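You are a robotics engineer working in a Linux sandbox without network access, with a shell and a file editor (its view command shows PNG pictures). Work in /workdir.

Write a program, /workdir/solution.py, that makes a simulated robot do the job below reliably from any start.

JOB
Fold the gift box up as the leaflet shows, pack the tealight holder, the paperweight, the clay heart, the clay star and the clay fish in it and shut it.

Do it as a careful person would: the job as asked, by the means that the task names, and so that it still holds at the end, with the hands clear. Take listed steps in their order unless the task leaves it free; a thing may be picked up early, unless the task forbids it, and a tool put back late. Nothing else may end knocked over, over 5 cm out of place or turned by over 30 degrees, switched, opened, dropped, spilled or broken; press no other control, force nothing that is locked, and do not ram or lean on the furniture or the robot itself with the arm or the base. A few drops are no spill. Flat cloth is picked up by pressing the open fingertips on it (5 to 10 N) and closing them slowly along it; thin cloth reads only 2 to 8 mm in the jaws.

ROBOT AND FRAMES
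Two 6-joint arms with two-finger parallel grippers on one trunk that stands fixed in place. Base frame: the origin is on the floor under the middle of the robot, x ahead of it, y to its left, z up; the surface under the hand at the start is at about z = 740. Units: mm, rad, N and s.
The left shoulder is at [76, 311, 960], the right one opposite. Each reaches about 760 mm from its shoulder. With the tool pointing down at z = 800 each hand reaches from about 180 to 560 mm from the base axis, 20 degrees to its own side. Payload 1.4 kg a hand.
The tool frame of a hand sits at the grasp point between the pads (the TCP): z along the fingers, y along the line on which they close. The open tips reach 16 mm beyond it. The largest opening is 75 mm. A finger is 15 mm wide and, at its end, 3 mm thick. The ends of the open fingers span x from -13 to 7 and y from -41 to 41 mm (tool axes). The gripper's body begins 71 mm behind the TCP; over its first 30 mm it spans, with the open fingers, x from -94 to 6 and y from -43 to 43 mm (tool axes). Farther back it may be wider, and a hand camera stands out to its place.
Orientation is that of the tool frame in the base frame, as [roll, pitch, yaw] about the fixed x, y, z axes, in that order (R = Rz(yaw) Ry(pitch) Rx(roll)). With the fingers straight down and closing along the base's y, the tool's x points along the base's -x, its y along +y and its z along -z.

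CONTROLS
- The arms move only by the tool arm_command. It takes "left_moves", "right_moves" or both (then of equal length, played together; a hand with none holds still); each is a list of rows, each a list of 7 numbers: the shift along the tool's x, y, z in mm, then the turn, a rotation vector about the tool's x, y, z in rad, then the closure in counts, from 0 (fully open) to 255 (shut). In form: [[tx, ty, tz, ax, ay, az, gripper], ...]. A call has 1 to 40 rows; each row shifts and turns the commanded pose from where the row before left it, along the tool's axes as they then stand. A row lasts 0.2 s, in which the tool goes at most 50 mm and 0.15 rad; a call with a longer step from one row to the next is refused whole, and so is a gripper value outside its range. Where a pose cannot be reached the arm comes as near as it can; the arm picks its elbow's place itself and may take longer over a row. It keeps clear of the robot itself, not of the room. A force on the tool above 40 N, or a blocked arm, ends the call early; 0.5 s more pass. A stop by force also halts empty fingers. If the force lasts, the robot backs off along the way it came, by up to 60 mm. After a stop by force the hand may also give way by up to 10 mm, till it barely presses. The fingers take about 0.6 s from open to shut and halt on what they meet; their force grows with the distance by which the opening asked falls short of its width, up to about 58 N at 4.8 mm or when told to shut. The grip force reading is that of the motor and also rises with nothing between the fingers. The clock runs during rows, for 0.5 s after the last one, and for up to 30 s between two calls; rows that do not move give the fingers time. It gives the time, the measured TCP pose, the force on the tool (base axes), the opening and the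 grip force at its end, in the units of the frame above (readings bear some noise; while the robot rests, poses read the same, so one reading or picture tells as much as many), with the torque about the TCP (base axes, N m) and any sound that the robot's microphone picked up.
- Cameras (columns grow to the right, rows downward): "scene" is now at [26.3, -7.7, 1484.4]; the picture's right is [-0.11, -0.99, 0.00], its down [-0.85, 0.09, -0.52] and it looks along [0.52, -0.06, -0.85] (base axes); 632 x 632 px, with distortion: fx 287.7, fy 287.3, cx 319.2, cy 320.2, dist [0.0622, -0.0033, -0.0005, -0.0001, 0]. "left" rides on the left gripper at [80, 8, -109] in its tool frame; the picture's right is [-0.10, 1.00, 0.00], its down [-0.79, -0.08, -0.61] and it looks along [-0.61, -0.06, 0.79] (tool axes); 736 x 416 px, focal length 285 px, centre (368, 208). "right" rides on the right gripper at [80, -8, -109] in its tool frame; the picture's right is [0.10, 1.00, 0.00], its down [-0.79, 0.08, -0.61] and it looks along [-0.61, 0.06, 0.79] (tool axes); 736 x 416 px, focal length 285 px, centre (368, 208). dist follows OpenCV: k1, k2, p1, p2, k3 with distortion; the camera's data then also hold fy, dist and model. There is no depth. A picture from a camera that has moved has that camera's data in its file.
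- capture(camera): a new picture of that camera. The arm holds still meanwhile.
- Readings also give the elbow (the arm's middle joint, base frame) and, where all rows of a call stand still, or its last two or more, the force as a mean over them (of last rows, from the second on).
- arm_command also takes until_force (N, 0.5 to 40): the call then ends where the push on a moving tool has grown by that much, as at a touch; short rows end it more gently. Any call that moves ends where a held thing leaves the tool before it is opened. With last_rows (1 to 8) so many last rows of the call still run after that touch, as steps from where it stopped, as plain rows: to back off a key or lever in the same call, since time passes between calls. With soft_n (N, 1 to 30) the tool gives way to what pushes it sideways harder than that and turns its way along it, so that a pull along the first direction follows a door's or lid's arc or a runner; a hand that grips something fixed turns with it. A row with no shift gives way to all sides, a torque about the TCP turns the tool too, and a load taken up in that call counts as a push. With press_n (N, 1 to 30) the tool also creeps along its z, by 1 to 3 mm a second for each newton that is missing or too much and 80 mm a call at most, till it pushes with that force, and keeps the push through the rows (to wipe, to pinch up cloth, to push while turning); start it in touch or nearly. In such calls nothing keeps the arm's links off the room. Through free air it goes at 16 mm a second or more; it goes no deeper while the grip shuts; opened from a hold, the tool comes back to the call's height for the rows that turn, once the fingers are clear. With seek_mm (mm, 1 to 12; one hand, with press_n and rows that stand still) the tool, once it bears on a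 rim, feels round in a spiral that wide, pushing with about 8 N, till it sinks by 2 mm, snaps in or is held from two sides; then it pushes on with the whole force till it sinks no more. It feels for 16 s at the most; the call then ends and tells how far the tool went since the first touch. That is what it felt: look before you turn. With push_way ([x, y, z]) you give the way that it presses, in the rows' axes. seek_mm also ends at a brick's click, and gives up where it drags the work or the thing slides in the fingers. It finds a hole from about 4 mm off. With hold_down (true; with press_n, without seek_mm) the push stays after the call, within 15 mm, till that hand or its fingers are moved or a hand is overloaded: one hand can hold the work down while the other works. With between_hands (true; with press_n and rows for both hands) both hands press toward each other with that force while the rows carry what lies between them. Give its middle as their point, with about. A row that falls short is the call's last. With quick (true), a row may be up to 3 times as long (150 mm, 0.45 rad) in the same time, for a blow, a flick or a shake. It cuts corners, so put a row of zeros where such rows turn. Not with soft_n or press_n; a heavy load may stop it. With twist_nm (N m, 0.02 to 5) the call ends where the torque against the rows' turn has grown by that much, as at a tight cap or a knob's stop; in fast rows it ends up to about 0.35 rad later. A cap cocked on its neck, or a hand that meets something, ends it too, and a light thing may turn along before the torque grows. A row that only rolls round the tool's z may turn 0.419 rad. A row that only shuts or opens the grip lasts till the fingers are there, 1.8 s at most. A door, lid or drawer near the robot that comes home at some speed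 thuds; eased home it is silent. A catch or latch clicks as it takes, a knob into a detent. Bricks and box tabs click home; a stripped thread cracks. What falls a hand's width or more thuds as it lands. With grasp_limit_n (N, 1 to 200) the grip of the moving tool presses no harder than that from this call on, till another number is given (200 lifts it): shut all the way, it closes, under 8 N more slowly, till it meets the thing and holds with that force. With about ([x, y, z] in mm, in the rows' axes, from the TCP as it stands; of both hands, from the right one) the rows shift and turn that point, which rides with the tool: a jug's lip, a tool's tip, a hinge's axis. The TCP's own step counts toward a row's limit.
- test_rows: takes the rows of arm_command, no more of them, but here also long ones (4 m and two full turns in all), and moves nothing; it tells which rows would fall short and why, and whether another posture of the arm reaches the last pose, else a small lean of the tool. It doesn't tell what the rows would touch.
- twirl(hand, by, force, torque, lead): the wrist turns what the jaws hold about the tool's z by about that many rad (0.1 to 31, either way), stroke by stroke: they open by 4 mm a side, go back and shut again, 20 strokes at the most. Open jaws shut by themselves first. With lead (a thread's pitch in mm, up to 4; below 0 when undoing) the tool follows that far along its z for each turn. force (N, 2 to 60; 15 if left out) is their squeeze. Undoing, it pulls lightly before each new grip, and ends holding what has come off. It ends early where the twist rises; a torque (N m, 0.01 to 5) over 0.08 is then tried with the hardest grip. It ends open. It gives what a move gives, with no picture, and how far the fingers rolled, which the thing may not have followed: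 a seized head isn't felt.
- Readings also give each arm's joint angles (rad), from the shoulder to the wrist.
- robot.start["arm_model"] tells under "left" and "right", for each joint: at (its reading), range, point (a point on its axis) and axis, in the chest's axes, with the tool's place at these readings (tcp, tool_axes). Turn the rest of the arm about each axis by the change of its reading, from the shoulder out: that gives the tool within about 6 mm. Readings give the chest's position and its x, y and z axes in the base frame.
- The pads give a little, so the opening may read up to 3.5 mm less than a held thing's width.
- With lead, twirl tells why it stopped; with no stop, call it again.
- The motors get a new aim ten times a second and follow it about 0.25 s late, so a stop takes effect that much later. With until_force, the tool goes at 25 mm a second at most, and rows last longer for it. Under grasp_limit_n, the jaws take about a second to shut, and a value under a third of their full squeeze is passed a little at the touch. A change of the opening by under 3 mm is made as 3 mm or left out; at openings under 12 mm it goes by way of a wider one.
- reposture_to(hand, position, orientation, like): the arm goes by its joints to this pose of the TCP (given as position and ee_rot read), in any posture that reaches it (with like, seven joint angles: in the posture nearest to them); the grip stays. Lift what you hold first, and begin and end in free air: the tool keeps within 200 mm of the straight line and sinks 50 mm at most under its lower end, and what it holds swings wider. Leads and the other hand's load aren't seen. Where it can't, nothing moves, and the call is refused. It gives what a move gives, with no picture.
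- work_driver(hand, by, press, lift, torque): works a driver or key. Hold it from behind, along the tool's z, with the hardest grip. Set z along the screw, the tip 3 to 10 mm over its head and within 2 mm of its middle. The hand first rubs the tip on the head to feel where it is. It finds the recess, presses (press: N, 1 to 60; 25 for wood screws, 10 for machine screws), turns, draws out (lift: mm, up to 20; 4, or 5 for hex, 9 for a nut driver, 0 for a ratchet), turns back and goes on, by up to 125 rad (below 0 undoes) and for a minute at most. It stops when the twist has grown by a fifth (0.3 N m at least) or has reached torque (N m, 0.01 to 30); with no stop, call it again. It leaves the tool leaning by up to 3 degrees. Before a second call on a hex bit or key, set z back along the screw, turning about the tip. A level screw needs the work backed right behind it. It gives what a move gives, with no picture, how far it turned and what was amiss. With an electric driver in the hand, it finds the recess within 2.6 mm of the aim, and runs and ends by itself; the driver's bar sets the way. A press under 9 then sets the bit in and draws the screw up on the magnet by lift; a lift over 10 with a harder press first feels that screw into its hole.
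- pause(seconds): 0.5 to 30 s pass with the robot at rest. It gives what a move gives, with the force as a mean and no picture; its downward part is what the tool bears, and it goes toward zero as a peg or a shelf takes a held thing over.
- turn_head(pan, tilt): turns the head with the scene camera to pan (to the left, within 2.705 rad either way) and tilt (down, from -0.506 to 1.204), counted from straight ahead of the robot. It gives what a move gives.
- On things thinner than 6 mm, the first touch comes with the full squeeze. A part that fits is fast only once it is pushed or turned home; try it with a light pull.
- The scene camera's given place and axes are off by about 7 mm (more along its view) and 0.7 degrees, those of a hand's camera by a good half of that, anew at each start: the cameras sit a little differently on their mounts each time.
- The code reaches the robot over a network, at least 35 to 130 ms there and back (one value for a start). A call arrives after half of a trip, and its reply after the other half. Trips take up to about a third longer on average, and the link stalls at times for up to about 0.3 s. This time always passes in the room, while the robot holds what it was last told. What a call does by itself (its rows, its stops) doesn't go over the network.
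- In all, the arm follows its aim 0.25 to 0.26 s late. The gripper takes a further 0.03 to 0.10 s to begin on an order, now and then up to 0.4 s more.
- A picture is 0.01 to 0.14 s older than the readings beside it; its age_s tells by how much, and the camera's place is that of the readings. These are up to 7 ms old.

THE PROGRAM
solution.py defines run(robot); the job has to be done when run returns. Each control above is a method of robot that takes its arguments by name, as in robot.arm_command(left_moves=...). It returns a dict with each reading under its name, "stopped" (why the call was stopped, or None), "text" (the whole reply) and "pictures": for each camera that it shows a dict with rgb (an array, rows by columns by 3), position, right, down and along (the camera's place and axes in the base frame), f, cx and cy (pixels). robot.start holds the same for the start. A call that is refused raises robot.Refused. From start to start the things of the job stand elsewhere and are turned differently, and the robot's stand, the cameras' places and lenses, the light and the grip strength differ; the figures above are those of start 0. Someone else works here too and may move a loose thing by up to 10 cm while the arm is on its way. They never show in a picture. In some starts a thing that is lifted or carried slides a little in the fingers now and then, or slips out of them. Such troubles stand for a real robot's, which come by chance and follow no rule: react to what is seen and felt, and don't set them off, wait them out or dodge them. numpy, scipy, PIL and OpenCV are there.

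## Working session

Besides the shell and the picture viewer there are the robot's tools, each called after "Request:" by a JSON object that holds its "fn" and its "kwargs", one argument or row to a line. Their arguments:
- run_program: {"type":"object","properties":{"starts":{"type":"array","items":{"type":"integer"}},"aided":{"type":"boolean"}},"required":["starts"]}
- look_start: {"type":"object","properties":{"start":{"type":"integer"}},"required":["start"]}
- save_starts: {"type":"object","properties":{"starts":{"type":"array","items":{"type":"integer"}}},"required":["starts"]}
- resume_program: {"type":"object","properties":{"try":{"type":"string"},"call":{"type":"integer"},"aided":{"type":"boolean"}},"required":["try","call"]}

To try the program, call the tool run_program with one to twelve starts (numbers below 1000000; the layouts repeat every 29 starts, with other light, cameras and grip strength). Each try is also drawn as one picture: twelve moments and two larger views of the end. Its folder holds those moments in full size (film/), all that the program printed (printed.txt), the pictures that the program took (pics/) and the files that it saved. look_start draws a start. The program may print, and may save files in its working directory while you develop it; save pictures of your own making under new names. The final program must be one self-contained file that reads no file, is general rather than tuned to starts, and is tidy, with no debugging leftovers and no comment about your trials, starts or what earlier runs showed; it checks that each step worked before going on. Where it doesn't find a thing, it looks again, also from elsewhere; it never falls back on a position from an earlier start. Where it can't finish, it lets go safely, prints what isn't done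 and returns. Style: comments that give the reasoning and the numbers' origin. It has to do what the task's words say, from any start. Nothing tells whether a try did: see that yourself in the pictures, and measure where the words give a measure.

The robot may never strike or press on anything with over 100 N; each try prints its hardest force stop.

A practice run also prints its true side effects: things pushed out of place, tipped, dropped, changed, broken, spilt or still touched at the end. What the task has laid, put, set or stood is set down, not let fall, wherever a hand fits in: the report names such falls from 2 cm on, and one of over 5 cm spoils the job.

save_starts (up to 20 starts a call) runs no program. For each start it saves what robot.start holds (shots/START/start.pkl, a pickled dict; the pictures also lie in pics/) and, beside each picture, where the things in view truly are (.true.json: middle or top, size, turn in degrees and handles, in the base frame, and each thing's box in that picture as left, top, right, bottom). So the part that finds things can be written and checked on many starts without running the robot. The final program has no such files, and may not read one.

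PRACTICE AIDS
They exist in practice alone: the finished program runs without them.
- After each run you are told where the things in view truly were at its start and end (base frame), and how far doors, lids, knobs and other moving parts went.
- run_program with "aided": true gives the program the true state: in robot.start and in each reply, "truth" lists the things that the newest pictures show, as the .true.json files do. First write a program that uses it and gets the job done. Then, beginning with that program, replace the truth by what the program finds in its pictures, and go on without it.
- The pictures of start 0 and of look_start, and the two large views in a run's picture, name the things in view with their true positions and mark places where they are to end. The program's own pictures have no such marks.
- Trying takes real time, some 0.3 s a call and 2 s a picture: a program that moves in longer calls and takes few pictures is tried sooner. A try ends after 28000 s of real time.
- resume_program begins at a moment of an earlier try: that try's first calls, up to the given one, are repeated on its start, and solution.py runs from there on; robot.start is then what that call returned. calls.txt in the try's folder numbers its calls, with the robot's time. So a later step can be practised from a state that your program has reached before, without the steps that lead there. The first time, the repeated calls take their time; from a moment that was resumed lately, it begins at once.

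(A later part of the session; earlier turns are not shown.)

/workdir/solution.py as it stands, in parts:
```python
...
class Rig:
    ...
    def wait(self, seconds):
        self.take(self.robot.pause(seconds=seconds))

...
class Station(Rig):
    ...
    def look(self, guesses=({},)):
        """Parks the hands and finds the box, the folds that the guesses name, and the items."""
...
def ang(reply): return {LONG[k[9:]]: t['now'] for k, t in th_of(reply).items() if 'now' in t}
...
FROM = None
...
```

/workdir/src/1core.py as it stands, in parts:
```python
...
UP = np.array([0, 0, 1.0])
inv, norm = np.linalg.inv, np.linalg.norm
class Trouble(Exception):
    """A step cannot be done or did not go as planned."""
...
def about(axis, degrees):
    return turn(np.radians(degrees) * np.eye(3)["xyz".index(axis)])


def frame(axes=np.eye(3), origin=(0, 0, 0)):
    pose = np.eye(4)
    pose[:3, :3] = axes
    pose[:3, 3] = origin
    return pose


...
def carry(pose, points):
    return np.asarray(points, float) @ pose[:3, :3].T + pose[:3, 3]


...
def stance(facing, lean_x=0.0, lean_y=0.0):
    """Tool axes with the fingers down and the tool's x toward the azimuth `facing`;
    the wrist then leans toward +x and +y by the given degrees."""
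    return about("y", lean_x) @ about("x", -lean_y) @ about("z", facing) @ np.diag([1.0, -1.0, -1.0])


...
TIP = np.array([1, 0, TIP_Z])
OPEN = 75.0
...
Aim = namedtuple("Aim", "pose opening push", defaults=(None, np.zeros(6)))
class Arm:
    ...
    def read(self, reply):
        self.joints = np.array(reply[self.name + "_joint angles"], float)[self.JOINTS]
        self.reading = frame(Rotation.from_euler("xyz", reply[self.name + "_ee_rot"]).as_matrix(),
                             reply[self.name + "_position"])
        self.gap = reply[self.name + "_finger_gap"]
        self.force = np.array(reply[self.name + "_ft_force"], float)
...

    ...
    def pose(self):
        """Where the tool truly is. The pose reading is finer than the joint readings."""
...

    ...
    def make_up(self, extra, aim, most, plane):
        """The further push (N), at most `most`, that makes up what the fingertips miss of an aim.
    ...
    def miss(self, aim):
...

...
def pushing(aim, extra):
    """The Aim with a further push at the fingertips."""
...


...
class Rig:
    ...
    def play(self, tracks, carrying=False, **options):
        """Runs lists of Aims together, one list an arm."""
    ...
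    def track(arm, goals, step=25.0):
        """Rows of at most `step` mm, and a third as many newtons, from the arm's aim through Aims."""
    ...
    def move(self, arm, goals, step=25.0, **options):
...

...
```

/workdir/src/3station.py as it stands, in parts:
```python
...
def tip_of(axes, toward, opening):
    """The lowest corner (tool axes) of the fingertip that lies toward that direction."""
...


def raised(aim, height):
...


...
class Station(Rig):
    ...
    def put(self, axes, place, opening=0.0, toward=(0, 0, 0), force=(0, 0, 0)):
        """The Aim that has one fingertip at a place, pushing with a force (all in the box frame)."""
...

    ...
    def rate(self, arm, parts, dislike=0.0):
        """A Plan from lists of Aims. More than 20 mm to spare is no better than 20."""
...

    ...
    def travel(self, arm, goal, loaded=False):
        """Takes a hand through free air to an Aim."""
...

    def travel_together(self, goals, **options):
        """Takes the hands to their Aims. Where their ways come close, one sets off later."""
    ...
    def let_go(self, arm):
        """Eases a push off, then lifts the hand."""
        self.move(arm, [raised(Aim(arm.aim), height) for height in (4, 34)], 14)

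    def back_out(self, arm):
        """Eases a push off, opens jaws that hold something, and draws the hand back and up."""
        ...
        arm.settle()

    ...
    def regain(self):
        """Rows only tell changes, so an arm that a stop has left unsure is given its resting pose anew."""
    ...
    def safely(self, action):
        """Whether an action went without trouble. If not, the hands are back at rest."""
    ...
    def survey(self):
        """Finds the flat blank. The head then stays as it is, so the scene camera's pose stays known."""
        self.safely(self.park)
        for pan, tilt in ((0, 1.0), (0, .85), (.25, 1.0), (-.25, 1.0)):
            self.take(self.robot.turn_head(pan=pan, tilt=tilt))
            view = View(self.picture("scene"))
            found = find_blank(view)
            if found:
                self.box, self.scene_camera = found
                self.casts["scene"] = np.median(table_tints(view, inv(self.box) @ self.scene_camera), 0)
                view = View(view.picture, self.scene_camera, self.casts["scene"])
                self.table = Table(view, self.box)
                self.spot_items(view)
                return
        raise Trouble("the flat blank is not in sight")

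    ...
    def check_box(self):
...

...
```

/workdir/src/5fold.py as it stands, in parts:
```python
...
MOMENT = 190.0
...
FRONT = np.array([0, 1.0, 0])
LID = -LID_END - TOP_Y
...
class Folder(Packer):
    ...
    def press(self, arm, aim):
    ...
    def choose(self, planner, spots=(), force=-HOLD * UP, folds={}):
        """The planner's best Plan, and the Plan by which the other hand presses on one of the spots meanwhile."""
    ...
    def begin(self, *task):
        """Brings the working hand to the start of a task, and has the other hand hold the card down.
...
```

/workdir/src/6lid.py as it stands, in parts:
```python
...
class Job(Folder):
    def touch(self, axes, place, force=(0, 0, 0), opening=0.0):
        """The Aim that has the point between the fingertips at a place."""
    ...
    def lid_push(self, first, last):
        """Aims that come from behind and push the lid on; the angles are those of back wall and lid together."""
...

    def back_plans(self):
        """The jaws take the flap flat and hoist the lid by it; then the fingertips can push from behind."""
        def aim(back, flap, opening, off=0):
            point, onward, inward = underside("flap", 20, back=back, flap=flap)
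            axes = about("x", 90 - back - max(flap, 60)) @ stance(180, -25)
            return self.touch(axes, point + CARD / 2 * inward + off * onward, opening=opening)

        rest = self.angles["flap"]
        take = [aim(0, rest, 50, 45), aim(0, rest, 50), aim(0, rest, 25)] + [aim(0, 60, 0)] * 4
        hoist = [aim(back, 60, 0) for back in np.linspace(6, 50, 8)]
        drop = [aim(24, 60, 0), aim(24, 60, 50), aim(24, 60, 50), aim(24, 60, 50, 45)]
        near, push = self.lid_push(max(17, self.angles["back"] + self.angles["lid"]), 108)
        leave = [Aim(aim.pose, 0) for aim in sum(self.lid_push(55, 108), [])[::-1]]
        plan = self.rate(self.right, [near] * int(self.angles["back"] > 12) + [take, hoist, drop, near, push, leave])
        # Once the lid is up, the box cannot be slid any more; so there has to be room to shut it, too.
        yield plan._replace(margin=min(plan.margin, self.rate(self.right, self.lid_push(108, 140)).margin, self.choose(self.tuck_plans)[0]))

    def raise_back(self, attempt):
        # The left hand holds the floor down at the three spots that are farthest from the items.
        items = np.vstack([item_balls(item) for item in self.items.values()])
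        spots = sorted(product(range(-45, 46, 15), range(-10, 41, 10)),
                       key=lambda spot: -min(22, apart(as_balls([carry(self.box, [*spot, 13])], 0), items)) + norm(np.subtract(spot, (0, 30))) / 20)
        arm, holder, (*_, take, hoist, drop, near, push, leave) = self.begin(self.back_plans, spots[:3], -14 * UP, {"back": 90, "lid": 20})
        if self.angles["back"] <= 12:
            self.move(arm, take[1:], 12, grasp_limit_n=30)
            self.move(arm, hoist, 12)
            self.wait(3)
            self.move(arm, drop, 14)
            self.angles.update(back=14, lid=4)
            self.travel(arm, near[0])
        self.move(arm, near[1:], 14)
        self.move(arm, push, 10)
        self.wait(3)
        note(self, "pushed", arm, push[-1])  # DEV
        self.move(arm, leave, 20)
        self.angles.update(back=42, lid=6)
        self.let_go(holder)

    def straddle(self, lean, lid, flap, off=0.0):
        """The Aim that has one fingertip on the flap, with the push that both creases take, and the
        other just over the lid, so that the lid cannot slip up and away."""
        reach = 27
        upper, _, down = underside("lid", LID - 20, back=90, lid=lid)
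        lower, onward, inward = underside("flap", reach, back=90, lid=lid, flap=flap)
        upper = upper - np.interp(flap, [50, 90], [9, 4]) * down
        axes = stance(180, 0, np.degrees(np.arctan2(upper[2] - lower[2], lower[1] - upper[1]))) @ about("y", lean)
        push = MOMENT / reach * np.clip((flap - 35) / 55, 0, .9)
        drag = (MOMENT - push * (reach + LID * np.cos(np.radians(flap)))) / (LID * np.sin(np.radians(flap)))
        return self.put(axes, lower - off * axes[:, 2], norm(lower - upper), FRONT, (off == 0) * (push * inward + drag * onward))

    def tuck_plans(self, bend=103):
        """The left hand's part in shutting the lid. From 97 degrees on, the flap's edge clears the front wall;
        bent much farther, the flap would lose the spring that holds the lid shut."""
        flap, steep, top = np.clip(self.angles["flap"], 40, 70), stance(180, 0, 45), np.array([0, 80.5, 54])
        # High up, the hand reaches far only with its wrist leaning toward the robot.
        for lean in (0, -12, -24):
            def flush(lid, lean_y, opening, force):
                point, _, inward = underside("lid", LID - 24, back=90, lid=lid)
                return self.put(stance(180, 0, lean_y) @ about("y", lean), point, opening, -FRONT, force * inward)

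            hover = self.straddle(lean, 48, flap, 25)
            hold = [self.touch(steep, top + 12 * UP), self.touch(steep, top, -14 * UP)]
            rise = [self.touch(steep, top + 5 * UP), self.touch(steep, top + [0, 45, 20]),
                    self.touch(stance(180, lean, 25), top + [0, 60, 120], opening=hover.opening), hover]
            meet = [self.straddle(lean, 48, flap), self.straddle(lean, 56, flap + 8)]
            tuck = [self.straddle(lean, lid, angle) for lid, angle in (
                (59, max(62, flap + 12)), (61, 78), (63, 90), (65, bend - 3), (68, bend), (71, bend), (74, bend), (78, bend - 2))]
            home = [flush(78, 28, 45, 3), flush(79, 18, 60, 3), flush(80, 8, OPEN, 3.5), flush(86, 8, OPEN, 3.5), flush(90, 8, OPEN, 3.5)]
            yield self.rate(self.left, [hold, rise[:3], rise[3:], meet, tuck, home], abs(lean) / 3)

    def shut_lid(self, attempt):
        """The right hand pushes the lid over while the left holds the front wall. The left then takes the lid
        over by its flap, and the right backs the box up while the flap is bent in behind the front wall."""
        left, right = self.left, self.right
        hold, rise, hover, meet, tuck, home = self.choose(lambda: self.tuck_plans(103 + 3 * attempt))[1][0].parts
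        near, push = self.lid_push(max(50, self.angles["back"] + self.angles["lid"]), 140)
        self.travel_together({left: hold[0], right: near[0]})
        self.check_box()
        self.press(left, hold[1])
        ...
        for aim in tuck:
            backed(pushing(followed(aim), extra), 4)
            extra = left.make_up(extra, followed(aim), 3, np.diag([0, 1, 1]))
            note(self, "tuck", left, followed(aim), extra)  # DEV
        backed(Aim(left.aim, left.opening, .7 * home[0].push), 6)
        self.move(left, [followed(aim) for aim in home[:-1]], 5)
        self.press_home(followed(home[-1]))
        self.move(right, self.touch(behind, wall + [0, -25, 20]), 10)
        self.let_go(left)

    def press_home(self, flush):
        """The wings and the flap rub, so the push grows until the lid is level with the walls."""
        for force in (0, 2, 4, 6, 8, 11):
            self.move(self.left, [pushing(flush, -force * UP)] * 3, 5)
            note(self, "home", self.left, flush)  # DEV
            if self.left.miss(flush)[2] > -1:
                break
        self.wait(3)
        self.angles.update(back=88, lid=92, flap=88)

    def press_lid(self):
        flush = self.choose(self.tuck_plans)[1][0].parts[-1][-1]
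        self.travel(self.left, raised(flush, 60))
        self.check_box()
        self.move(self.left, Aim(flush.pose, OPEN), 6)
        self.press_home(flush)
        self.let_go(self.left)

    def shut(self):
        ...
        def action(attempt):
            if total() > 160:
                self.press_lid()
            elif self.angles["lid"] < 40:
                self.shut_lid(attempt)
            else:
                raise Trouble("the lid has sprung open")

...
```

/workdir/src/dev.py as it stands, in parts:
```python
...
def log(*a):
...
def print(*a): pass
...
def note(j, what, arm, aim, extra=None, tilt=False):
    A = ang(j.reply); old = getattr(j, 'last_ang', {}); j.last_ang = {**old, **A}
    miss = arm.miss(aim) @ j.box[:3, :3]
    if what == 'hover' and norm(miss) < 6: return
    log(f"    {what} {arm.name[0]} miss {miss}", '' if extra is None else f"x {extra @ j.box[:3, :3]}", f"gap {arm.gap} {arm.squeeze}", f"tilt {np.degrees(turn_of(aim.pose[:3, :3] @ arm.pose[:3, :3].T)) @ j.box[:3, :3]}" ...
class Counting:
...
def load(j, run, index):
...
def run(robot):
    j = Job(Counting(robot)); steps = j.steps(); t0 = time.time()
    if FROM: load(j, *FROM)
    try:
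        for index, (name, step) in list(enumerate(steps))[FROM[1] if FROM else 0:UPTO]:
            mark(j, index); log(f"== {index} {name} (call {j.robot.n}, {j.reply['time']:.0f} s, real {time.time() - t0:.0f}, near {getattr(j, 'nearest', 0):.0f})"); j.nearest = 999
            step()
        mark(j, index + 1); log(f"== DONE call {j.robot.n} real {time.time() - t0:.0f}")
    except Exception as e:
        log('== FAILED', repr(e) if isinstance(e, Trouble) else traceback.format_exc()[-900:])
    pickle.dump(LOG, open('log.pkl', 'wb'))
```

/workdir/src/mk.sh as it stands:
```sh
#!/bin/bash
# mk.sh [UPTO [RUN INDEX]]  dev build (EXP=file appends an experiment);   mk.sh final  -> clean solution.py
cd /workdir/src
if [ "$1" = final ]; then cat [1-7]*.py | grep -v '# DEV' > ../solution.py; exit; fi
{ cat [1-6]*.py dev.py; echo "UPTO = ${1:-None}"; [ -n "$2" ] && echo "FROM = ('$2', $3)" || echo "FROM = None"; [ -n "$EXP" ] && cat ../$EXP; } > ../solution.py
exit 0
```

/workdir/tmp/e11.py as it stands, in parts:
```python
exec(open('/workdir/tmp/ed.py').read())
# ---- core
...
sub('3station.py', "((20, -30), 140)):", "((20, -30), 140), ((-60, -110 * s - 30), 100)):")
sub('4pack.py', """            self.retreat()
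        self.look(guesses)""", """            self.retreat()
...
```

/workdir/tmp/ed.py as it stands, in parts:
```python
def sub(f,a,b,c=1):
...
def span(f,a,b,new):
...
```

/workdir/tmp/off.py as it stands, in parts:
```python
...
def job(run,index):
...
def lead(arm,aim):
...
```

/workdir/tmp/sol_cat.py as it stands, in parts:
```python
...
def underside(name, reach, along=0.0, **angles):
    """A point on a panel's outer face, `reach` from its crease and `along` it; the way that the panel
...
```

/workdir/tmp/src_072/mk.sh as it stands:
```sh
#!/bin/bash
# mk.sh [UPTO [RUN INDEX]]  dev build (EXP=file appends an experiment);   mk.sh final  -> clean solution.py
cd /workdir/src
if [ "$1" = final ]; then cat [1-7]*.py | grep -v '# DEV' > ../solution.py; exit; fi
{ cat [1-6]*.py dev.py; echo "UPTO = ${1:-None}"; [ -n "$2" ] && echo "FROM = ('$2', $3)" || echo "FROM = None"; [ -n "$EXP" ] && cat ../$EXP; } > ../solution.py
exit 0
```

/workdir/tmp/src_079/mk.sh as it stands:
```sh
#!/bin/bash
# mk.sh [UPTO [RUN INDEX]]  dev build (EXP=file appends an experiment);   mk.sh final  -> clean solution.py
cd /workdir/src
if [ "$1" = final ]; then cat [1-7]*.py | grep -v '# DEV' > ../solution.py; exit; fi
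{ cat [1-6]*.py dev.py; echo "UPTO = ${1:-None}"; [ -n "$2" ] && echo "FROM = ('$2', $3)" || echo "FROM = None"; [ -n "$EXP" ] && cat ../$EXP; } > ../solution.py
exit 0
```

```bash
cd /workdir && cat > tmp/e.py <<'E'
exec(open('/workdir/tmp/ed.py').read())
sub('4pack.py','''        self.safely(self.park)
''','''        self.safely(self.park)
        self.regain()
''')
span('6lid.py','''        # The left hand holds the floor down at the three''','''        if self.angles["back"] <= 12:''','''        arm, holder, (*_, take, hoist, drop, near, push, leave) = self.begin(self.back_plans)
        above, hold = self.wall_hold()
        self.travel(holder, above)
        self.press(holder, hold)
''')
sub('6lid.py','''    def back_plans(self):''','''    def wall_hold(self):
        """The left hand's Aims above and on the front wall's top, where it holds the box down clear of the items."""
        axes, top = stance(180, 0, 45), np.array([0, 80.5, 54])
        return [self.touch(axes, top + 12 * UP), self.touch(axes, top, -14 * UP)]

    def back_plans(self):''')
span('6lid.py','    def straddle(','    def press_home(','''    def straddle(self, lean, lid, flap, off=0.0):
        """The Aim that has one fingertip on the flap, with the push that both creases take, and the
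        other just over the lid, so that the lid cannot slip up and away. The first fingertip starts
        near the flap's edge, for it slides toward the crease as the flap bends; its pad gives by 2 mm."""
        reach = np.interp(flap, [55, 90], [35, 27])
        upper, _, down = underside("lid", LID - 20, back=90, lid=lid)
        lower, onward, inward = underside("flap", reach, back=90, lid=lid, flap=flap)
        upper, lower = upper - np.interp(flap, [50, 90], [9, 4]) * down, lower + 2 * inward
        axes = stance(180, 0, np.degrees(np.arctan2(upper[2] - lower[2], lower[1] - upper[1]))) @ about("y", lean)
        push = MOMENT / reach * np.clip((flap - 45) / 55, 0, 1)
        drag = (.7 * MOMENT - push * (reach + LID * np.cos(np.radians(flap)))) / (LID * np.sin(np.radians(flap)))
        return self.put(axes, lower - off * axes[:, 2], norm(lower - upper), FRONT, (off == 0) * (push * inward + drag * onward))

    def tuck_plans(self):
        """The left hand's part in shutting the lid. The flap's edge comes level with the front wall when the lid is
        at 74 degrees, and clears it when bent by 97. Bent much farther, it would lose the spring that holds the lid shut."""
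        flap, bend = np.clip(self.angles["flap"], 40, 70), 103
        # High up, the hand reaches far only with its wrist leaning toward the robot.
        for lean in (0, -12, -24):
            hold, hover = self.wall_hold(), self.straddle(lean, 49, flap, 25)
            rise = [self.touch(stance(180, 0, 45), [0, 125, 74]), self.touch(stance(180, lean, 25), [0, 140, 174], opening=hover.opening), hover]
            meet = [self.straddle(lean, 49, flap), self.straddle(lean, 57, flap + 8)]
            tuck = [self.straddle(lean, lid, angle) for lid, angle in (
                (61, max(64, flap + 14)), (63, 79), (65, 90), (67, bend - 3), (70, bend), (73, bend), (76, bend), (79, bend - 2))]

            def flush(lid, lean_y):
                """The hand turns about its fingertip on the lid until the other one clears the front wall."""
                point = underside("lid", LID - 20, back=90, lid=lid)[0]
                return self.put(stance(180, 0, lean_y) @ about("y", lean), point, tuck[-1].opening, -FRONT, -3 * UP)

            home = [flush(*row) for row in ((80, 45), (80, 20), (81, -8), (86, -8), (90, -8))]
            yield self.rate(self.left, [hold, rise[:2], rise[2:], meet, tuck, home], abs(lean) / 3)

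    def shut_lid(self):
        """The right hand pushes the lid over while the left holds the front wall. The left then takes the lid
        over by its flap, and the right backs the box up while the flap is bent in behind the front wall."""
        left, right = self.left, self.right
        hold, rise, hover, meet, tuck, home = self.choose(self.tuck_plans)[1][0].parts
        near, push = self.lid_push(max(50, self.angles["back"] + self.angles["lid"]), 140)
        self.travel_together({left: hold[0], right: near[0]})
        self.check_box()
        self.press(left, hold[1])
        self.move(right, near[1:], 14)
        self.move(right, push, 10)
        note(self, "pushed", right, push[-1])  # DEV
        self.move(left, [raised(hold[1], 5)] + rise + hover, 16)
        for aim in meet: self.move(left, aim, 7); note(self, "met", left, aim)  # DEV
        self.move(left, meet[-1], 7)
        planned, behind, wall = self.box, stance(180, -15, -40), np.array([0, -90, 47.])
        backing = self.touch(behind, wall)
        self.move(right, [self.touch(behind, np.array(place)) for place in ([0, -60, 135.], [0, -115, 90.], wall - 25 * FRONT)]
                  + [pushing(backing, 1.5 * self.box[:3, 1])], 14)

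        def backed(aim, step):
            """The right hand meets the left one's push, and tells where the box has got to."""
            push = max(1, -aim.push[:3] @ self.box[:3, 1])
            self.play({left: self.track(left, aim, step), right: self.track(right, pushing(backing, push * self.box[:3, 1]), step)})
            self.box = self.box @ frame(origin=(carry(inv(self.box) @ right.pose, TIP)[1] - wall[1]) * FRONT)

        def followed(aim, inward=0):
            return aim._replace(pose=self.box @ frame(origin=-inward * FRONT) @ inv(planned) @ aim.pose)

        extra, inward = np.zeros(3), 0
        for aim in tuck:
            while True:
                backed(pushing(followed(aim, inward), extra), 4)
                extra = np.clip(left.make_up(extra, followed(aim, inward), 20, np.diag([0, 1, 1])), [0, -6, -2], [0, 3, 2])
                note(self, "tuck", left, followed(aim, inward), extra)  # DEV
                if left.miss(aim)[2] > -5:
                    break
                # The hand does not sink: the flap's edge stands on the front wall, and is pushed on until it drops in.
                inward += 1.5
                if inward > 15:
                    raise Trouble("the flap does not go in")
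        backed(followed(home[0]), 6)
        note(self, "home", left, followed(home[0]))  # DEV
        for aim in home[1:-1]: self.move(left, followed(aim), 5); note(self, "home", left, followed(aim))  # DEV
        self.move(left, followed(home[-2]), 5)
        self.press_home(followed(home[-1]))
        self.move(right, self.touch(behind, wall + [0, -25, 20]), 10)
        self.back_out(left)

''')
sub('6lid.py','''        self.angles.update(back=88, lid=92, flap=88)
''','''        self.angles.update(back=88, lid=92, flap=88)
''')
sub('6lid.py','''        self.move(self.left, Aim(flush.pose, OPEN), 6)
        self.press_home(flush)
        self.let_go(self.left)''','''        self.move(self.left, Aim(flush.pose), 6)
        self.press_home(flush)
        self.back_out(self.left)''')
sub('6lid.py','self.shut_lid(attempt)','self.shut_lid()')
sub('dev.py','''f"y {j.box[1, 3]:.0f}" if what in ('tuck', 'home') else '')''','''f"y {j.box[1, 3]:.0f}" if what in ('tuck', 'home') else '', reach_of(j) if what in ('tuck', 'met') and j.angles['back'] > 20 else '')
def reach_of(j):
    A = j.last_ang; p, on, inn = underside('flap', 0, back=A['back'], lid=A['lid'], flap=A['flap']); d = carry(inv(j.box) @ j.left.pose, tip_of(j.left.pose[:3, :3], j.box[:3, 1], j.left.gap)) - p
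    return f"r {d @ on:.0f} in {d @ inn:.1f}"''')
E
python tmp/e.py; grep -n "back_out" -A9 src/3station.py | head -12; src/mk.sh None 080_start309 20; cat > tmp/t6.py <<'E'
exec(open('/workdir/tmp/off.py').read())
for s in (290,293,294,295,300,302,306,309,310,312,317):
    j=job(f'080_start{s}',20)
    P=list(j.tuck_plans()); p=j.choose(j.tuck_plans)[1][0]
    print(s,j.box[:2,3],[round(p.margin,1) for p in P], round(j.choose(j.back_plans)[0],1), lead(j.left,p.parts[0][1]), '|', lead(j.left,pushing(p.parts[4][-2],np.array([0,-6,-2.]))), '|', lead(j.left,pushing(p.parts[5][-1],np.array([0,0,-11.]))))
E
python tmp/t6.py
```

```text
127:    def back_out(self, arm):
128-        """Eases a push off, opens jaws that hold something, and draws the hand back and up."""
129-        gripping = arm.squeeze > 2 and arm.opening > 0 or 1 < arm.gap > arm.opening + 1
130-        here = Aim(arm.pose, min(OPEN, arm.gap + 16) if gripping else arm.opening)
131-        back = Aim(here.pose @ frame(origin=[0, 0, -12]), here.opening)
132-        self.move(arm, [here] * 4 + [back, raised(back, 45)], 12)
133-        arm.settle()
134-
135-    def retreat(self):
136-        """After a trouble the hands go to rest; the one that holds the box down lets go last.
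--
140:        for step in [partial(self.back_out, arm) for arm in arms] \
290 [383.    6.4] [np.float64(13.0), np.float64(41.4), np.float64(30.4)] 27.8 dist 56 ang 0.20 share 1.00 lead [ 0.  6.  3. -3. 19. -5.] q [ 2.  7. 18.  5.  8.  2.] | dist 29 ang 0.11 share 1.00 lead [ 5.  1. -0. -3. -7.  2.] q [ 2.  6. 21. -0.  7.  5.] | dist 35 ang 0.07 share 1.00 lead [ 0.  7.  4. -3. -1.  1.] q [ 6.  7. 16.  8. 18.  5.]
293 [374.4  12.3] [np.float64(21.5), np.float64(36.9), np.float64(26.5)] 21.5 dist 56 ang 0.20 share 1.00 lead [ 0.  6.  3.  1. 18. -4.] q [ 2.  6. 19.  3.  8.  3.] | dist 29 ang 0.11 share 1.00 lead [ 5.  1. -1. -5. -8.  2.] q [ 2.  6. 20.  2.  7.  4.] | dist 34 ang 0.03 share 1.00 lead [ 0.  7.  3. -7.  1.  1.] q [ 6.  8. 14. 10. 17.  6.]
294 [455.   38.3] [np.float64(-49.8), np.float64(28.8), np.float64(41.6)] 28.8 dist 61 ang 0.19 share 1.00 lead [ 0.  7.  3. -5. 19. -4.] q [ 1.  9. 15.  7.  8.  2.] | dist 37 ang 0.12 share 1.00 lead [ 6.  1.  0. -2. -9.  3.] q [ 1.  7. 18.  2.  7.  5.] | dist 41 ang 0.07 share 1.00 lead [ 0.  7.  4. -4. -2.  1.] q [ 5.  8. 13.  9. 18.  5.]
295 [386.   13.8] [np.float64(28.3), np.float64(37.3), np.float64(26.4)] 27.7 dist 56 ang 0.20 share 1.00 lead [ 0.  6.  3. -0. 19. -5.] q [ 2.  6. 19.  4.  8.  2.] | dist 28 ang 0.10 share 1.00 lead [ 5.  1. -0. -4. -7.  2.] q [ 2.  6. 19.  3.  6.  3.] | dist 34 ang 0.04 share 1.00 lead [ 0.  7.  3. -6.  1.  1.] q [ 6.  8. 14. 10. 17.  6.]
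300 [394.   18.3] [np.float64(25.4), np.float64(36.5), np.float64(26.1)] 25.4 dist 55 ang 0.20 share 1.00 lead [ 0.  6.  3.  0. 18. -4.] q [ 2.  6. 20.  3.  8.  3.] | dist 29 ang 0.11 share 1.00 lead [ 5.  1. -1. -5. -8.  2.] q [ 2.  6. 20.  2.  7.  3.] | dist 34 ang 0.02 share 1.00 lead [ 0.  6.  3. -8.  1.  1.] q [ 6.  8. 14. 10. 17.  6.]
302 [393.3  12.4] [np.float64(25.4), np.float64(35.3), np.float64(25.0)] 25.4 dist 57 ang 0.20 share 1.00 lead [ 0.  6.  3.  1. 19. -5.] q [ 2.  6. 20.  3.  8.  3.] | dist 25 ang 0.09 share 1.00 lead [ 5.  1. -0. -5. -6.  2.] q [ 2.  6. 20.  2.  6.  4.] | dist 34 ang 0.04 share 1.00 lead [ 0.  6.  3. -7.  2.  0.] q [ 6.  8. 14. 10. 16.  6.]
306 [372.7   9.3] [np.float64(30.6), np.float64(34.1), np.float64(23.8)] 30.6 dist 54 ang 0.19 share 1.00 lead [ 0.  6.  3.  1. 18. -4.] q [ 2.  6. 20.  3.  9.  3.] | dist 29 ang 0.11 share 1.00 lead [ 5.  1. -1. -5. -8.  2.] q [ 2.  6. 20.  2.  7.  3.] | dist 32 ang 0.03 share 1.00 lead [ 0.  6.  3. -7.  0.  1.] q [ 6.  8. 15. 10. 17.  6.]
309 [380.1  13.2] [np.float64(23.3), np.float64(35.7), np.float64(25.4)] 23.3 dist 55 ang 0.20 share 1.00 lead [ 0.  6.  3.  1. 18. -4.] q [ 2.  6. 20.  3.  8.  3.] | dist 28 ang 0.11 share 1.00 lead [ 5.  1. -1. -5. -8.  2.] q [ 2.  6. 20.  2.  7.  4.] | dist 33 ang 0.02 share 1.00 lead [ 0.  6.  3. -7.  1.  1.] q [ 6.  8. 14. 10. 17.  6.]
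310 [396.1   9. ] [np.float64(12.4), np.float64(41.3), np.float64(31.5)] 29.1 dist 56 ang 0.19 share 1.00 lead [ 0.  6.  3. -3. 19. -4.] q [ 2.  7. 18.  5.  8.  3.] | dist 31 ang 0.11 share 1.00 lead [ 6.  1. -0. -2. -8.  3.] q [ 2.  6. 21.  0.  7.  5.] | dist 37 ang 0.08 share 1.00 lead [ 0.  7.  4. -2. -2.  1.] q [ 6.  7. 16.  8. 18.  6.]
312 [367.4  12.3] [np.float64(21.6), np.float64(35.7), np.float64(25.3)] 21.6 dist 55 ang 0.20 share 1.00 lead [ 0.  6.  3. -0. 18. -4.] q [ 2.  6. 20.  3.  8.  3.] | dist 27 ang 0.10 share 1.00 lead [ 5.  1. -1. -5. -7.  2.] q [ 2.  6. 20.  2.  7.  3.] | dist 33 ang 0.02 share 1.00 lead [ 0.  6.  3. -8.  1.  1.] q [ 6.  8. 14. 10. 17.  5.]
317 [430.1  39.4] [np.float64(17.5), np.float64(40.8), np.float64(36.4)] 17.5 dist 59 ang 0.19 share 1.00 lead [ 0.  6.  3. -3. 19. -4.] q [ 1.  8. 16.  6.  8.  2.] | dist 33 ang 0.11 share 1.00 lead [ 6.  1.  0. -4. -9.  2.] q [ 1.  8. 17.  5.  6.  2.] | dist 38 ang 0.03 share 1.00 lead [ 0.  7.  3. -7.  1.  1.] q [ 5.  9. 12. 11. 17.  5.]
```

```bash
cd /workdir && cat > tmp/e.py <<'E'
exec(open('/workdir/tmp/ed.py').read())
sub('6lid.py','self.back_out(left)','self.let_go(left)')
sub('6lid.py','self.back_out(self.left)','self.let_go(self.left)')
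sub('3station.py','''        """Eases a push off, then lifts the hand."""
        self.move(arm, [raised(Aim(arm.aim), height) for height in (4, 34)], 14)''','''        """Eases a push off, then lifts the hand from where it has got to."""
        above = max(0, arm.pose[2, 3] - arm.aim[2, 3])
        self.move(arm, [raised(Aim(arm.aim), above + height) for height in (4, 34)], 14)''')
sub('dev.py','''    if FROM: load(j, *FROM)
''','''    if FROM:
        hits = [d for d in glob.glob(f'/workdir/runs/{FROM[0]}*') for m in re.finditer(rf'== {FROM[1]} .*call \\d+, (\\d+) s', open(d + '/out.txt').read()) if abs(int(m[1]) - robot.start['time']) < 4]
        log('from', hits); load(j, os.path.basename(hits[0]), FROM[1])
''')
E
python tmp/e.py; src/mk.sh None 080 20; tail -3 solution.py
```

```text
    pickle.dump(LOG, open('log.pkl', 'wb'))
UPTO = None
FROM = ('080', 20)
```

Request:
{"fn": "resume_program", "kwargs": {
  "try": "080_start309",
  "call": 432,
  "aided": true
}}

```text
start 309: the program ran to its end; ended at 1363 s after 47 calls; force stops 0; side effects: none; picture: runs/082_start309/film.png
truly, at the start (base frame, mm): gift box middle [442.0, 10.0, 741.0], turned -172.0 degrees; tealight holder middle [539.0, -443.0, 749.0], turned -73.0 degrees; gift box inside top [443.0, 8.0, 743.0], turned -172.0 degrees; paperweight middle [371.0, -439.0, 749.0], turned -78.0 degrees; clay heart middle [316.0, 271.0, 748.0], turned -161.0 degrees; clay star middle [740.0, 274.0, 748.0], turned -146.0 degrees; clay fish middle [551.0, 265.0, 748.0], turned -42.0 degrees; gift box lid flap middle [486.0, -309.0, 741.0], turned to 0.0 degrees (shut 90.0, open 0.0); gift box right lid wing middle [361.0, -226.0, 741.0], turned to 0.0 degrees (shut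 90.0, open 0.0); gift box lid middle [472.0, -208.0, 741.0], turned to 0.0 degrees (shut 90.0, open 0.0); gift box inner wall middle [420.0, 178.0, 741.0], turned to -0.0 degrees (shut 90.0, open 0.0); gift box wall top middle [424.0, 150.0, 741.0], turned to -0.0 degrees (shut 90.0, open 0.0); gift box right front ear middle [306.0, 105.0, 741.0], turned to -0.0 degrees (shut 90.0, open 0.0)
truly, at the end (base frame, mm): gift box middle [385.0, 22.0, 741.0], turned -178.0 degrees; gift box inside top [385.0, 21.0, 743.0], turned -178.0 degrees; clay heart middle [334.0, 56.0, 751.0], turned 171.0 degrees; clay star middle [430.0, 30.0, 751.0], turned -93.0 degrees; gift box wall top middle [382.0, 106.0, 792.0], turned to 93.1 degrees (shut 90.0, open 0.0); gift box right front ear middle [314.0, 103.0, 767.0], turned to 89.6 degrees (shut 90.0, open 0.0); gift box front wall middle [381.0, 109.0, 767.0], turned to 89.5 degrees (shut 90.0, open 0.0); gift box inner wall middle [382.0, 102.0, 767.0], turned to 86.1 degrees (shut 90.0, open 0.0); gift box lid flap middle [382.0, 98.0, 767.0], turned to 85.8 degrees (shut 90.0, open 0.0)
truly, parts that move: gift box lid flap turns from 90 (shut) to 0 (open) degrees: 0 at the start, 0 to 110.1 on the way, 85.8 at the end; gift box right lid wing turns from 90 (shut) to 0 (open) degrees: 0 at the start, 0 to 156.4 on the way, 92.2 at the end; gift box lid turns from 90 (shut) to 0 (open) degrees: 0 at the start, -0.8 to 93.9 on the way, 93.9 at the end; gift box inner wall turns from 90 (shut) to 0 (open) degrees: -0 at the start, -0 to 106.6 on the way, 86.1 at the end; gift box wall top turns from 90 (shut) to 0 (open) degrees: -0 at the start, -0.2 to 141.5 on the way, 93.1 at the end; gift box right front ear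 turns from 90 (shut) to 0 (open) degrees: -0 at the start, -23.4 to 147.1 on the way, 89.6 at the end; gift box right back ear turns from 90 (shut) to 0 (open) degrees: 0 at the start, -23.4 to 161.4 on the way, 89.4 at the end; gift box front wall turns from 90 (shut) to 0 (open) degrees: -0 at the start, -0.1 to 90.7 on the way, 89.5 at the end
```

```bash
cd /workdir && dev/o | cut -c1-170
```

```text
23:28
from ['/workdir/runs/080_start309']
== 20 shut the box (call 432, 1243 s, real 0, near 317)
  plan right 23.3 20.0 [ 0.4  0.5 -0.8]
    pushed r miss [-0.4 -4.3 -7. ]  gap 0.0 23.3  lid=17.7 err [-0.4 -0.6] -0.9  
 look 1301 box [380.8  14.4] 1.9 err [0.2 0.6] -0.1 fit 0.000 back=37() lid=9(5.2) flap=51(51.1) 
    pushed r miss [-1.7 -4.8 -3.9]  gap 0.0 23.4  lid=49.2 err [0.2 0.6] -0.1  
    met l miss [ 0.2 -0.2 -1.4]  gap 56.2 0.1  back=90.5 err [0.2 0.6] -0.1  r 32 in -1.4
    met l miss [-0.1  2.   1.2]  gap 53.2 0.2  flap=66.0 lid=57.0 err [0.2 0.6] -0.1  r 31 in -0.5
    tuck l miss [0.7 4.4 1.5] x [0.  0.8 0.6] gap 50.5 0.3  flap=74.2 lid=60.4 err [0.1 1.6] -0.1 y 16 r 30 in 1.3
    tuck l miss [ 0.8  3.7 -0.5] x [0.  1.4 0.9] gap 43.3 0.7  flap=87.0 err [0.1 1.9] -0.1 y 17 r 30 in 2.2
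    tuck l miss [ 1.1  4.9 -1.8] x [0.1 2.3 0.9] gap 37.6 1.0  flap=98.3 err [0.1 2.2] -0.1 y 17 r 29 in 2.8
    tuck l miss [ 1.2  5.5 -5.4] x [0.1 3.  0.4] gap 35.0 0.5  flap=106.9 err [0.1 1.7] -0.1 y 18 r 29 in 3.1
    tuck l miss [ 1.2  3.5 -3.8] x [ 0.1  3.  -0.1] gap 35.0 0.7  err [0.1 1.6] -0.1 y 17 r 29 in 3.1
    tuck l miss [ 1.1  2.4 -1. ] x [ 0.1  3.  -0. ] gap 35.0 0.6  lid=68.2 err [0.1 1.7] -0.1 y 17 r 29 in 3.4
    tuck l miss [ 1.5  2.9 -1.8] x [ 0.1  3.  -0.1] gap 35.0 0.4  flap=109.0 lid=70.8 err [0.1 1.7] -0.1 y 17 r 30 in 3.0
    tuck l miss [ 1.1  3.5 -2. ] x [ 0.1  3.  -0.1] gap 34.6 0.8  lid=74.0 err [0.1 1.8] -0.1 y 18 r 30 in 3.5
    tuck l miss [ 1.1  4.  -3.5] x [ 0.1  3.  -0.4] gap 34.6 0.8  lid=76.2 err [0.1 1.8] -0.1 y 18 r 30 in 3.1
    home l miss [ 0.1  0.2 -0.5]  gap 34.6 0.2  flap=94.4 back=88.1 lid=81.7 err [ 0.2 -0.9] -0.1 y 16 
    home l miss [ 1.1 -2.   4.2]  gap 34.6 0.7  flap=91.5 fbe=89.4 nbe=89.8 lid=85.3 err [ 0.2 -2.9] -0.1 y 16 
    home l miss [ 1.4 -0.8  1.9]  gap 34.6 0.0  err [ 0.2 -2.9] -0.1 y 16 
    home l miss [ 0.7 -0.6  0.7]  gap 34.6 0.0  flap=89.4 lid=89.7 err [ 0.2 -2.9] -0.1 y 16 
    home l miss [ 0.7 -0.8  1.7]  gap 34.6 0.0  flap=85.9 lid=93.8 err [ 0.2 -2.9] -0.1 y 16 
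 look 1363 box [380.   19.6] 1.9 err [-0.5  0.8] -0.1 fit 0.000 back=87() lid=96() flap=88(85.8) no: fish,older,eight,heart, star
== DONE call 479 real 147
```

```bash
cd /workdir && sed -i 's/push = MOMENT \/ reach \* np.clip((flap - 45) \/ 55, 0, 1)/push = MOMENT \/ reach * np.clip((flap - 45) \/ 70, 0, 1)/' src/6lid.py && src/mk.sh None 080 20 && sed -i 's/40, 70), 103$/40, 70), 118/' solution.py && cat >> solution.py <<'E'
_shut = Job.shut
def shut(self):
    _shut(self)
    for _ in range(3):
        self.wait(30); log('later', {k: v for k, v in ang(self.robot.capture(camera='scene')).items()}); self.look([{'lid': 92}])
Job.shut = shut
E
grep -n ", 118" solution.py
```

```text
1913:        flap, bend = np.clip(self.angles["flap"], 40, 70), 118
```

Request:
{"fn": "resume_program", "kwargs": {
  "try": "080_start309",
  "call": 432,
  "aided": true
}}

```text
start 309: the program ran to its end; ended at 1463 s after 57 calls; force stops 0; side effects: none; picture: runs/083_start309/film.png
truly, at the start (base frame, mm): gift box middle [442.0, 10.0, 741.0], turned -172.0 degrees; tealight holder middle [539.0, -443.0, 749.0], turned -73.0 degrees; gift box inside top [443.0, 8.0, 743.0], turned -172.0 degrees; paperweight middle [371.0, -439.0, 749.0], turned -78.0 degrees; clay heart middle [316.0, 271.0, 748.0], turned -161.0 degrees; clay star middle [740.0, 274.0, 748.0], turned -146.0 degrees; clay fish middle [551.0, 265.0, 748.0], turned -42.0 degrees; gift box lid flap middle [486.0, -309.0, 741.0], turned to 0.0 degrees (shut 90.0, open 0.0); gift box right lid wing middle [361.0, -226.0, 741.0], turned to 0.0 degrees (shut 90.0, open 0.0); gift box lid middle [472.0, -208.0, 741.0], turned to 0.0 degrees (shut 90.0, open 0.0); gift box inner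 wall middle [420.0, 178.0, 741.0], turned to -0.0 degrees (shut 90.0, open 0.0); gift box wall top middle [424.0, 150.0, 741.0], turned to -0.0 degrees (shut 90.0, open 0.0); gift box right front ear middle [306.0, 105.0, 741.0], turned to -0.0 degrees (shut 90.0, open 0.0)
truly, at the end (base frame, mm): gift box wall top middle [382.0, 107.0, 792.0], turned to 93.5 degrees (shut 90.0, open 0.0); gift box front wall middle [382.0, 110.0, 767.0], turned to 89.5 degrees (shut 90.0, open 0.0); gift box inner wall middle [382.0, 103.0, 767.0], turned to 85.7 degrees (shut 90.0, open 0.0)
truly, parts that move: gift box lid flap turns from 90 (shut) to 0 (open) degrees: 0 at the start, 0 to 128.7 on the way, 86.1 at the end; gift box right lid wing turns from 90 (shut) to 0 (open) degrees: 0 at the start, 0 to 92.2 on the way, 92.2 at the end; gift box lid turns from 90 (shut) to 0 (open) degrees: 0 at the start, -0.8 to 93.7 on the way, 93.7 at the end; gift box inner wall turns from 90 (shut) to 0 (open) degrees: -0 at the start, -0 to 95.2 on the way, 85.7 at the end; gift box wall top turns from 90 (shut) to 0 (open) degrees: -0 at the start, -0 to 93.5 on the way, 93.5 at the end; gift box right front ear turns from 90 (shut) to 0 (open) degrees: -0 at the start, -0 to -0 on the way, -0 at the end; gift box left lid wing turns from 90 (shut) to 0 (open) degrees: 97.4 at the start, 96.9 to 97.4 on the way, 96.9 at the end; gift box front wall turns from 90 (shut) to 0 (open) degrees: 89.5 at the start, 89.4 to 89.5 on the way, 89.5 at the end
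```

```bash
cd /workdir && dev/o | cut -c1-170 | tail -n +7
```

```text
    pushed r miss [-2.2 -4.8 -5.1]  gap 0.0 23.2  lid=49.0 back=90.6 err [0.  0.1] -0.5  
    met l miss [ 0.  -0.   0.2]  gap 56.2 0.1  flap=53.1 err [0.  0.1] -0.5  r 33 in -0.7
    met l miss [0.7 1.5 1.7]  gap 53.2 0.5  flap=65.8 lid=57.0 err [0.  0.1] -0.5  r 32 in -0.4
    tuck l miss [0.2 2.9 0.2] x [0.  0.4 0.2] gap 50.5 1.1  flap=73.9 lid=60.0 err [-0.1  1.5] -0.5 y 16 r 31 in 0.0
    tuck l miss [1.3 2.4 1.4] x [0.  1.  0.7] gap 43.3 1.1  flap=85.5 lid=62.0 err [-0.1  1.8] -0.5 y 17 r 30 in 2.1
    tuck l miss [ 1.5  2.6 -1.1] x [0.  1.4 0.8] gap 37.6 0.6  flap=94.2 err [-0.1  1. ] -0.5 y 17 r 28 in 2.7
    tuck l miss [ 1.8  8.4 -5.9] x [0.1 3.  0.5] gap 30.8 0.3  flap=123.5 err [-0.1  2.1] -0.5 y 18 r 33 in 3.2
    tuck l miss [ 1.6  5.4 -3.8] x [0.1 3.  0.3] gap 30.8 0.4  err [-0.1  1.7] -0.5 y 18 r 33 in 2.8
    tuck l miss [ 1.7  6.1 -4. ] x [0.1 3.  0.1] gap 30.8 1.4  flap=125.2 lid=65.6 err [-0.1  1.5] -0.5 y 18 r 34 in 2.7
    tuck l miss [ 1.8  6.8 -4.9] x [ 0.1  3.  -0.1] gap 28.1 1.5  flap=128.7 lid=68.5 err [-0.1  1.7] -0.5 y 18 r 34 in 2.6
    tuck l miss [ 1.7  6.6 -5. ] x [ 0.1  3.  -0.5] gap 28.1 1.4  lid=71.7 err [-0.1  2. ] -0.5 y 19 r 34 in 2.8
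    tuck l miss [ 2.   6.6 -5.1] x [ 0.1  3.  -0.8] gap 28.9 2.0  lid=74.7 err [-0.1  2.2] -0.5 y 19 r 34 in 2.5
    tuck l miss [ 2.   5.2 -3.3] x [ 0.1  3.  -1. ] gap 28.9 1.6  err [-0.1  2.2] -0.5 y 19 r 34 in 2.6
    home l miss [ 0.9 -1.4  4.1]  gap 28.5 0.1  flap=96.3 back=87.6 lid=84.9 err [-0.1 -2.1] -0.5 y 18 
    home l miss [ 2.2 -5.   6.1]  gap 28.5 0.1  flap=91.1 nbe=90.0 fbe=89.5 lid=86.5 err [-0.1 -3.1] -0.5 y 18 
    home l miss [ 0.5 -0.1  4.9]  gap 28.5 0.1  err [-0.1 -3.1] -0.5 y 18 
    home l miss [-0.1  1.1  1.8]  gap 28.5 0.0  flap=89.1 lid=90.1 err [-0.1 -3.1] -0.5 y 18 
    home l miss [-0.1  1.1  1.3]  gap 28.5 0.1  flap=86.1 lid=93.6 err [-0.1 -3.1] -0.5 y 18 
 look 1367 box [380.3  20.8] 1.6  fit 0.000 back=87() lid=96() flap=88(86.1) no: fish,older,eight,heart, star
later {'top': 93.5, 'front': 89.5, 'inner': 85.7, 'flap': 86.1}
 look 1399 box [380.3  20.8] 1.6  fit 0.000 lid=96() no: fish,older,eight,heart, star
later {'top': 93.5, 'front': 89.5, 'inner': 85.7, 'flap': 86.1}
 look 1431 box [380.3  20.8] 1.6  fit 0.000 lid=96() no: fish,older,eight,heart, star
later {'top': 93.5, 'front': 89.5, 'inner': 85.7, 'flap': 86.1}
 look 1462 box [380.3  20.8] 1.6  fit 0.000 lid=96() no: fish,older,eight,heart, star
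== DONE call 489 real 270
```

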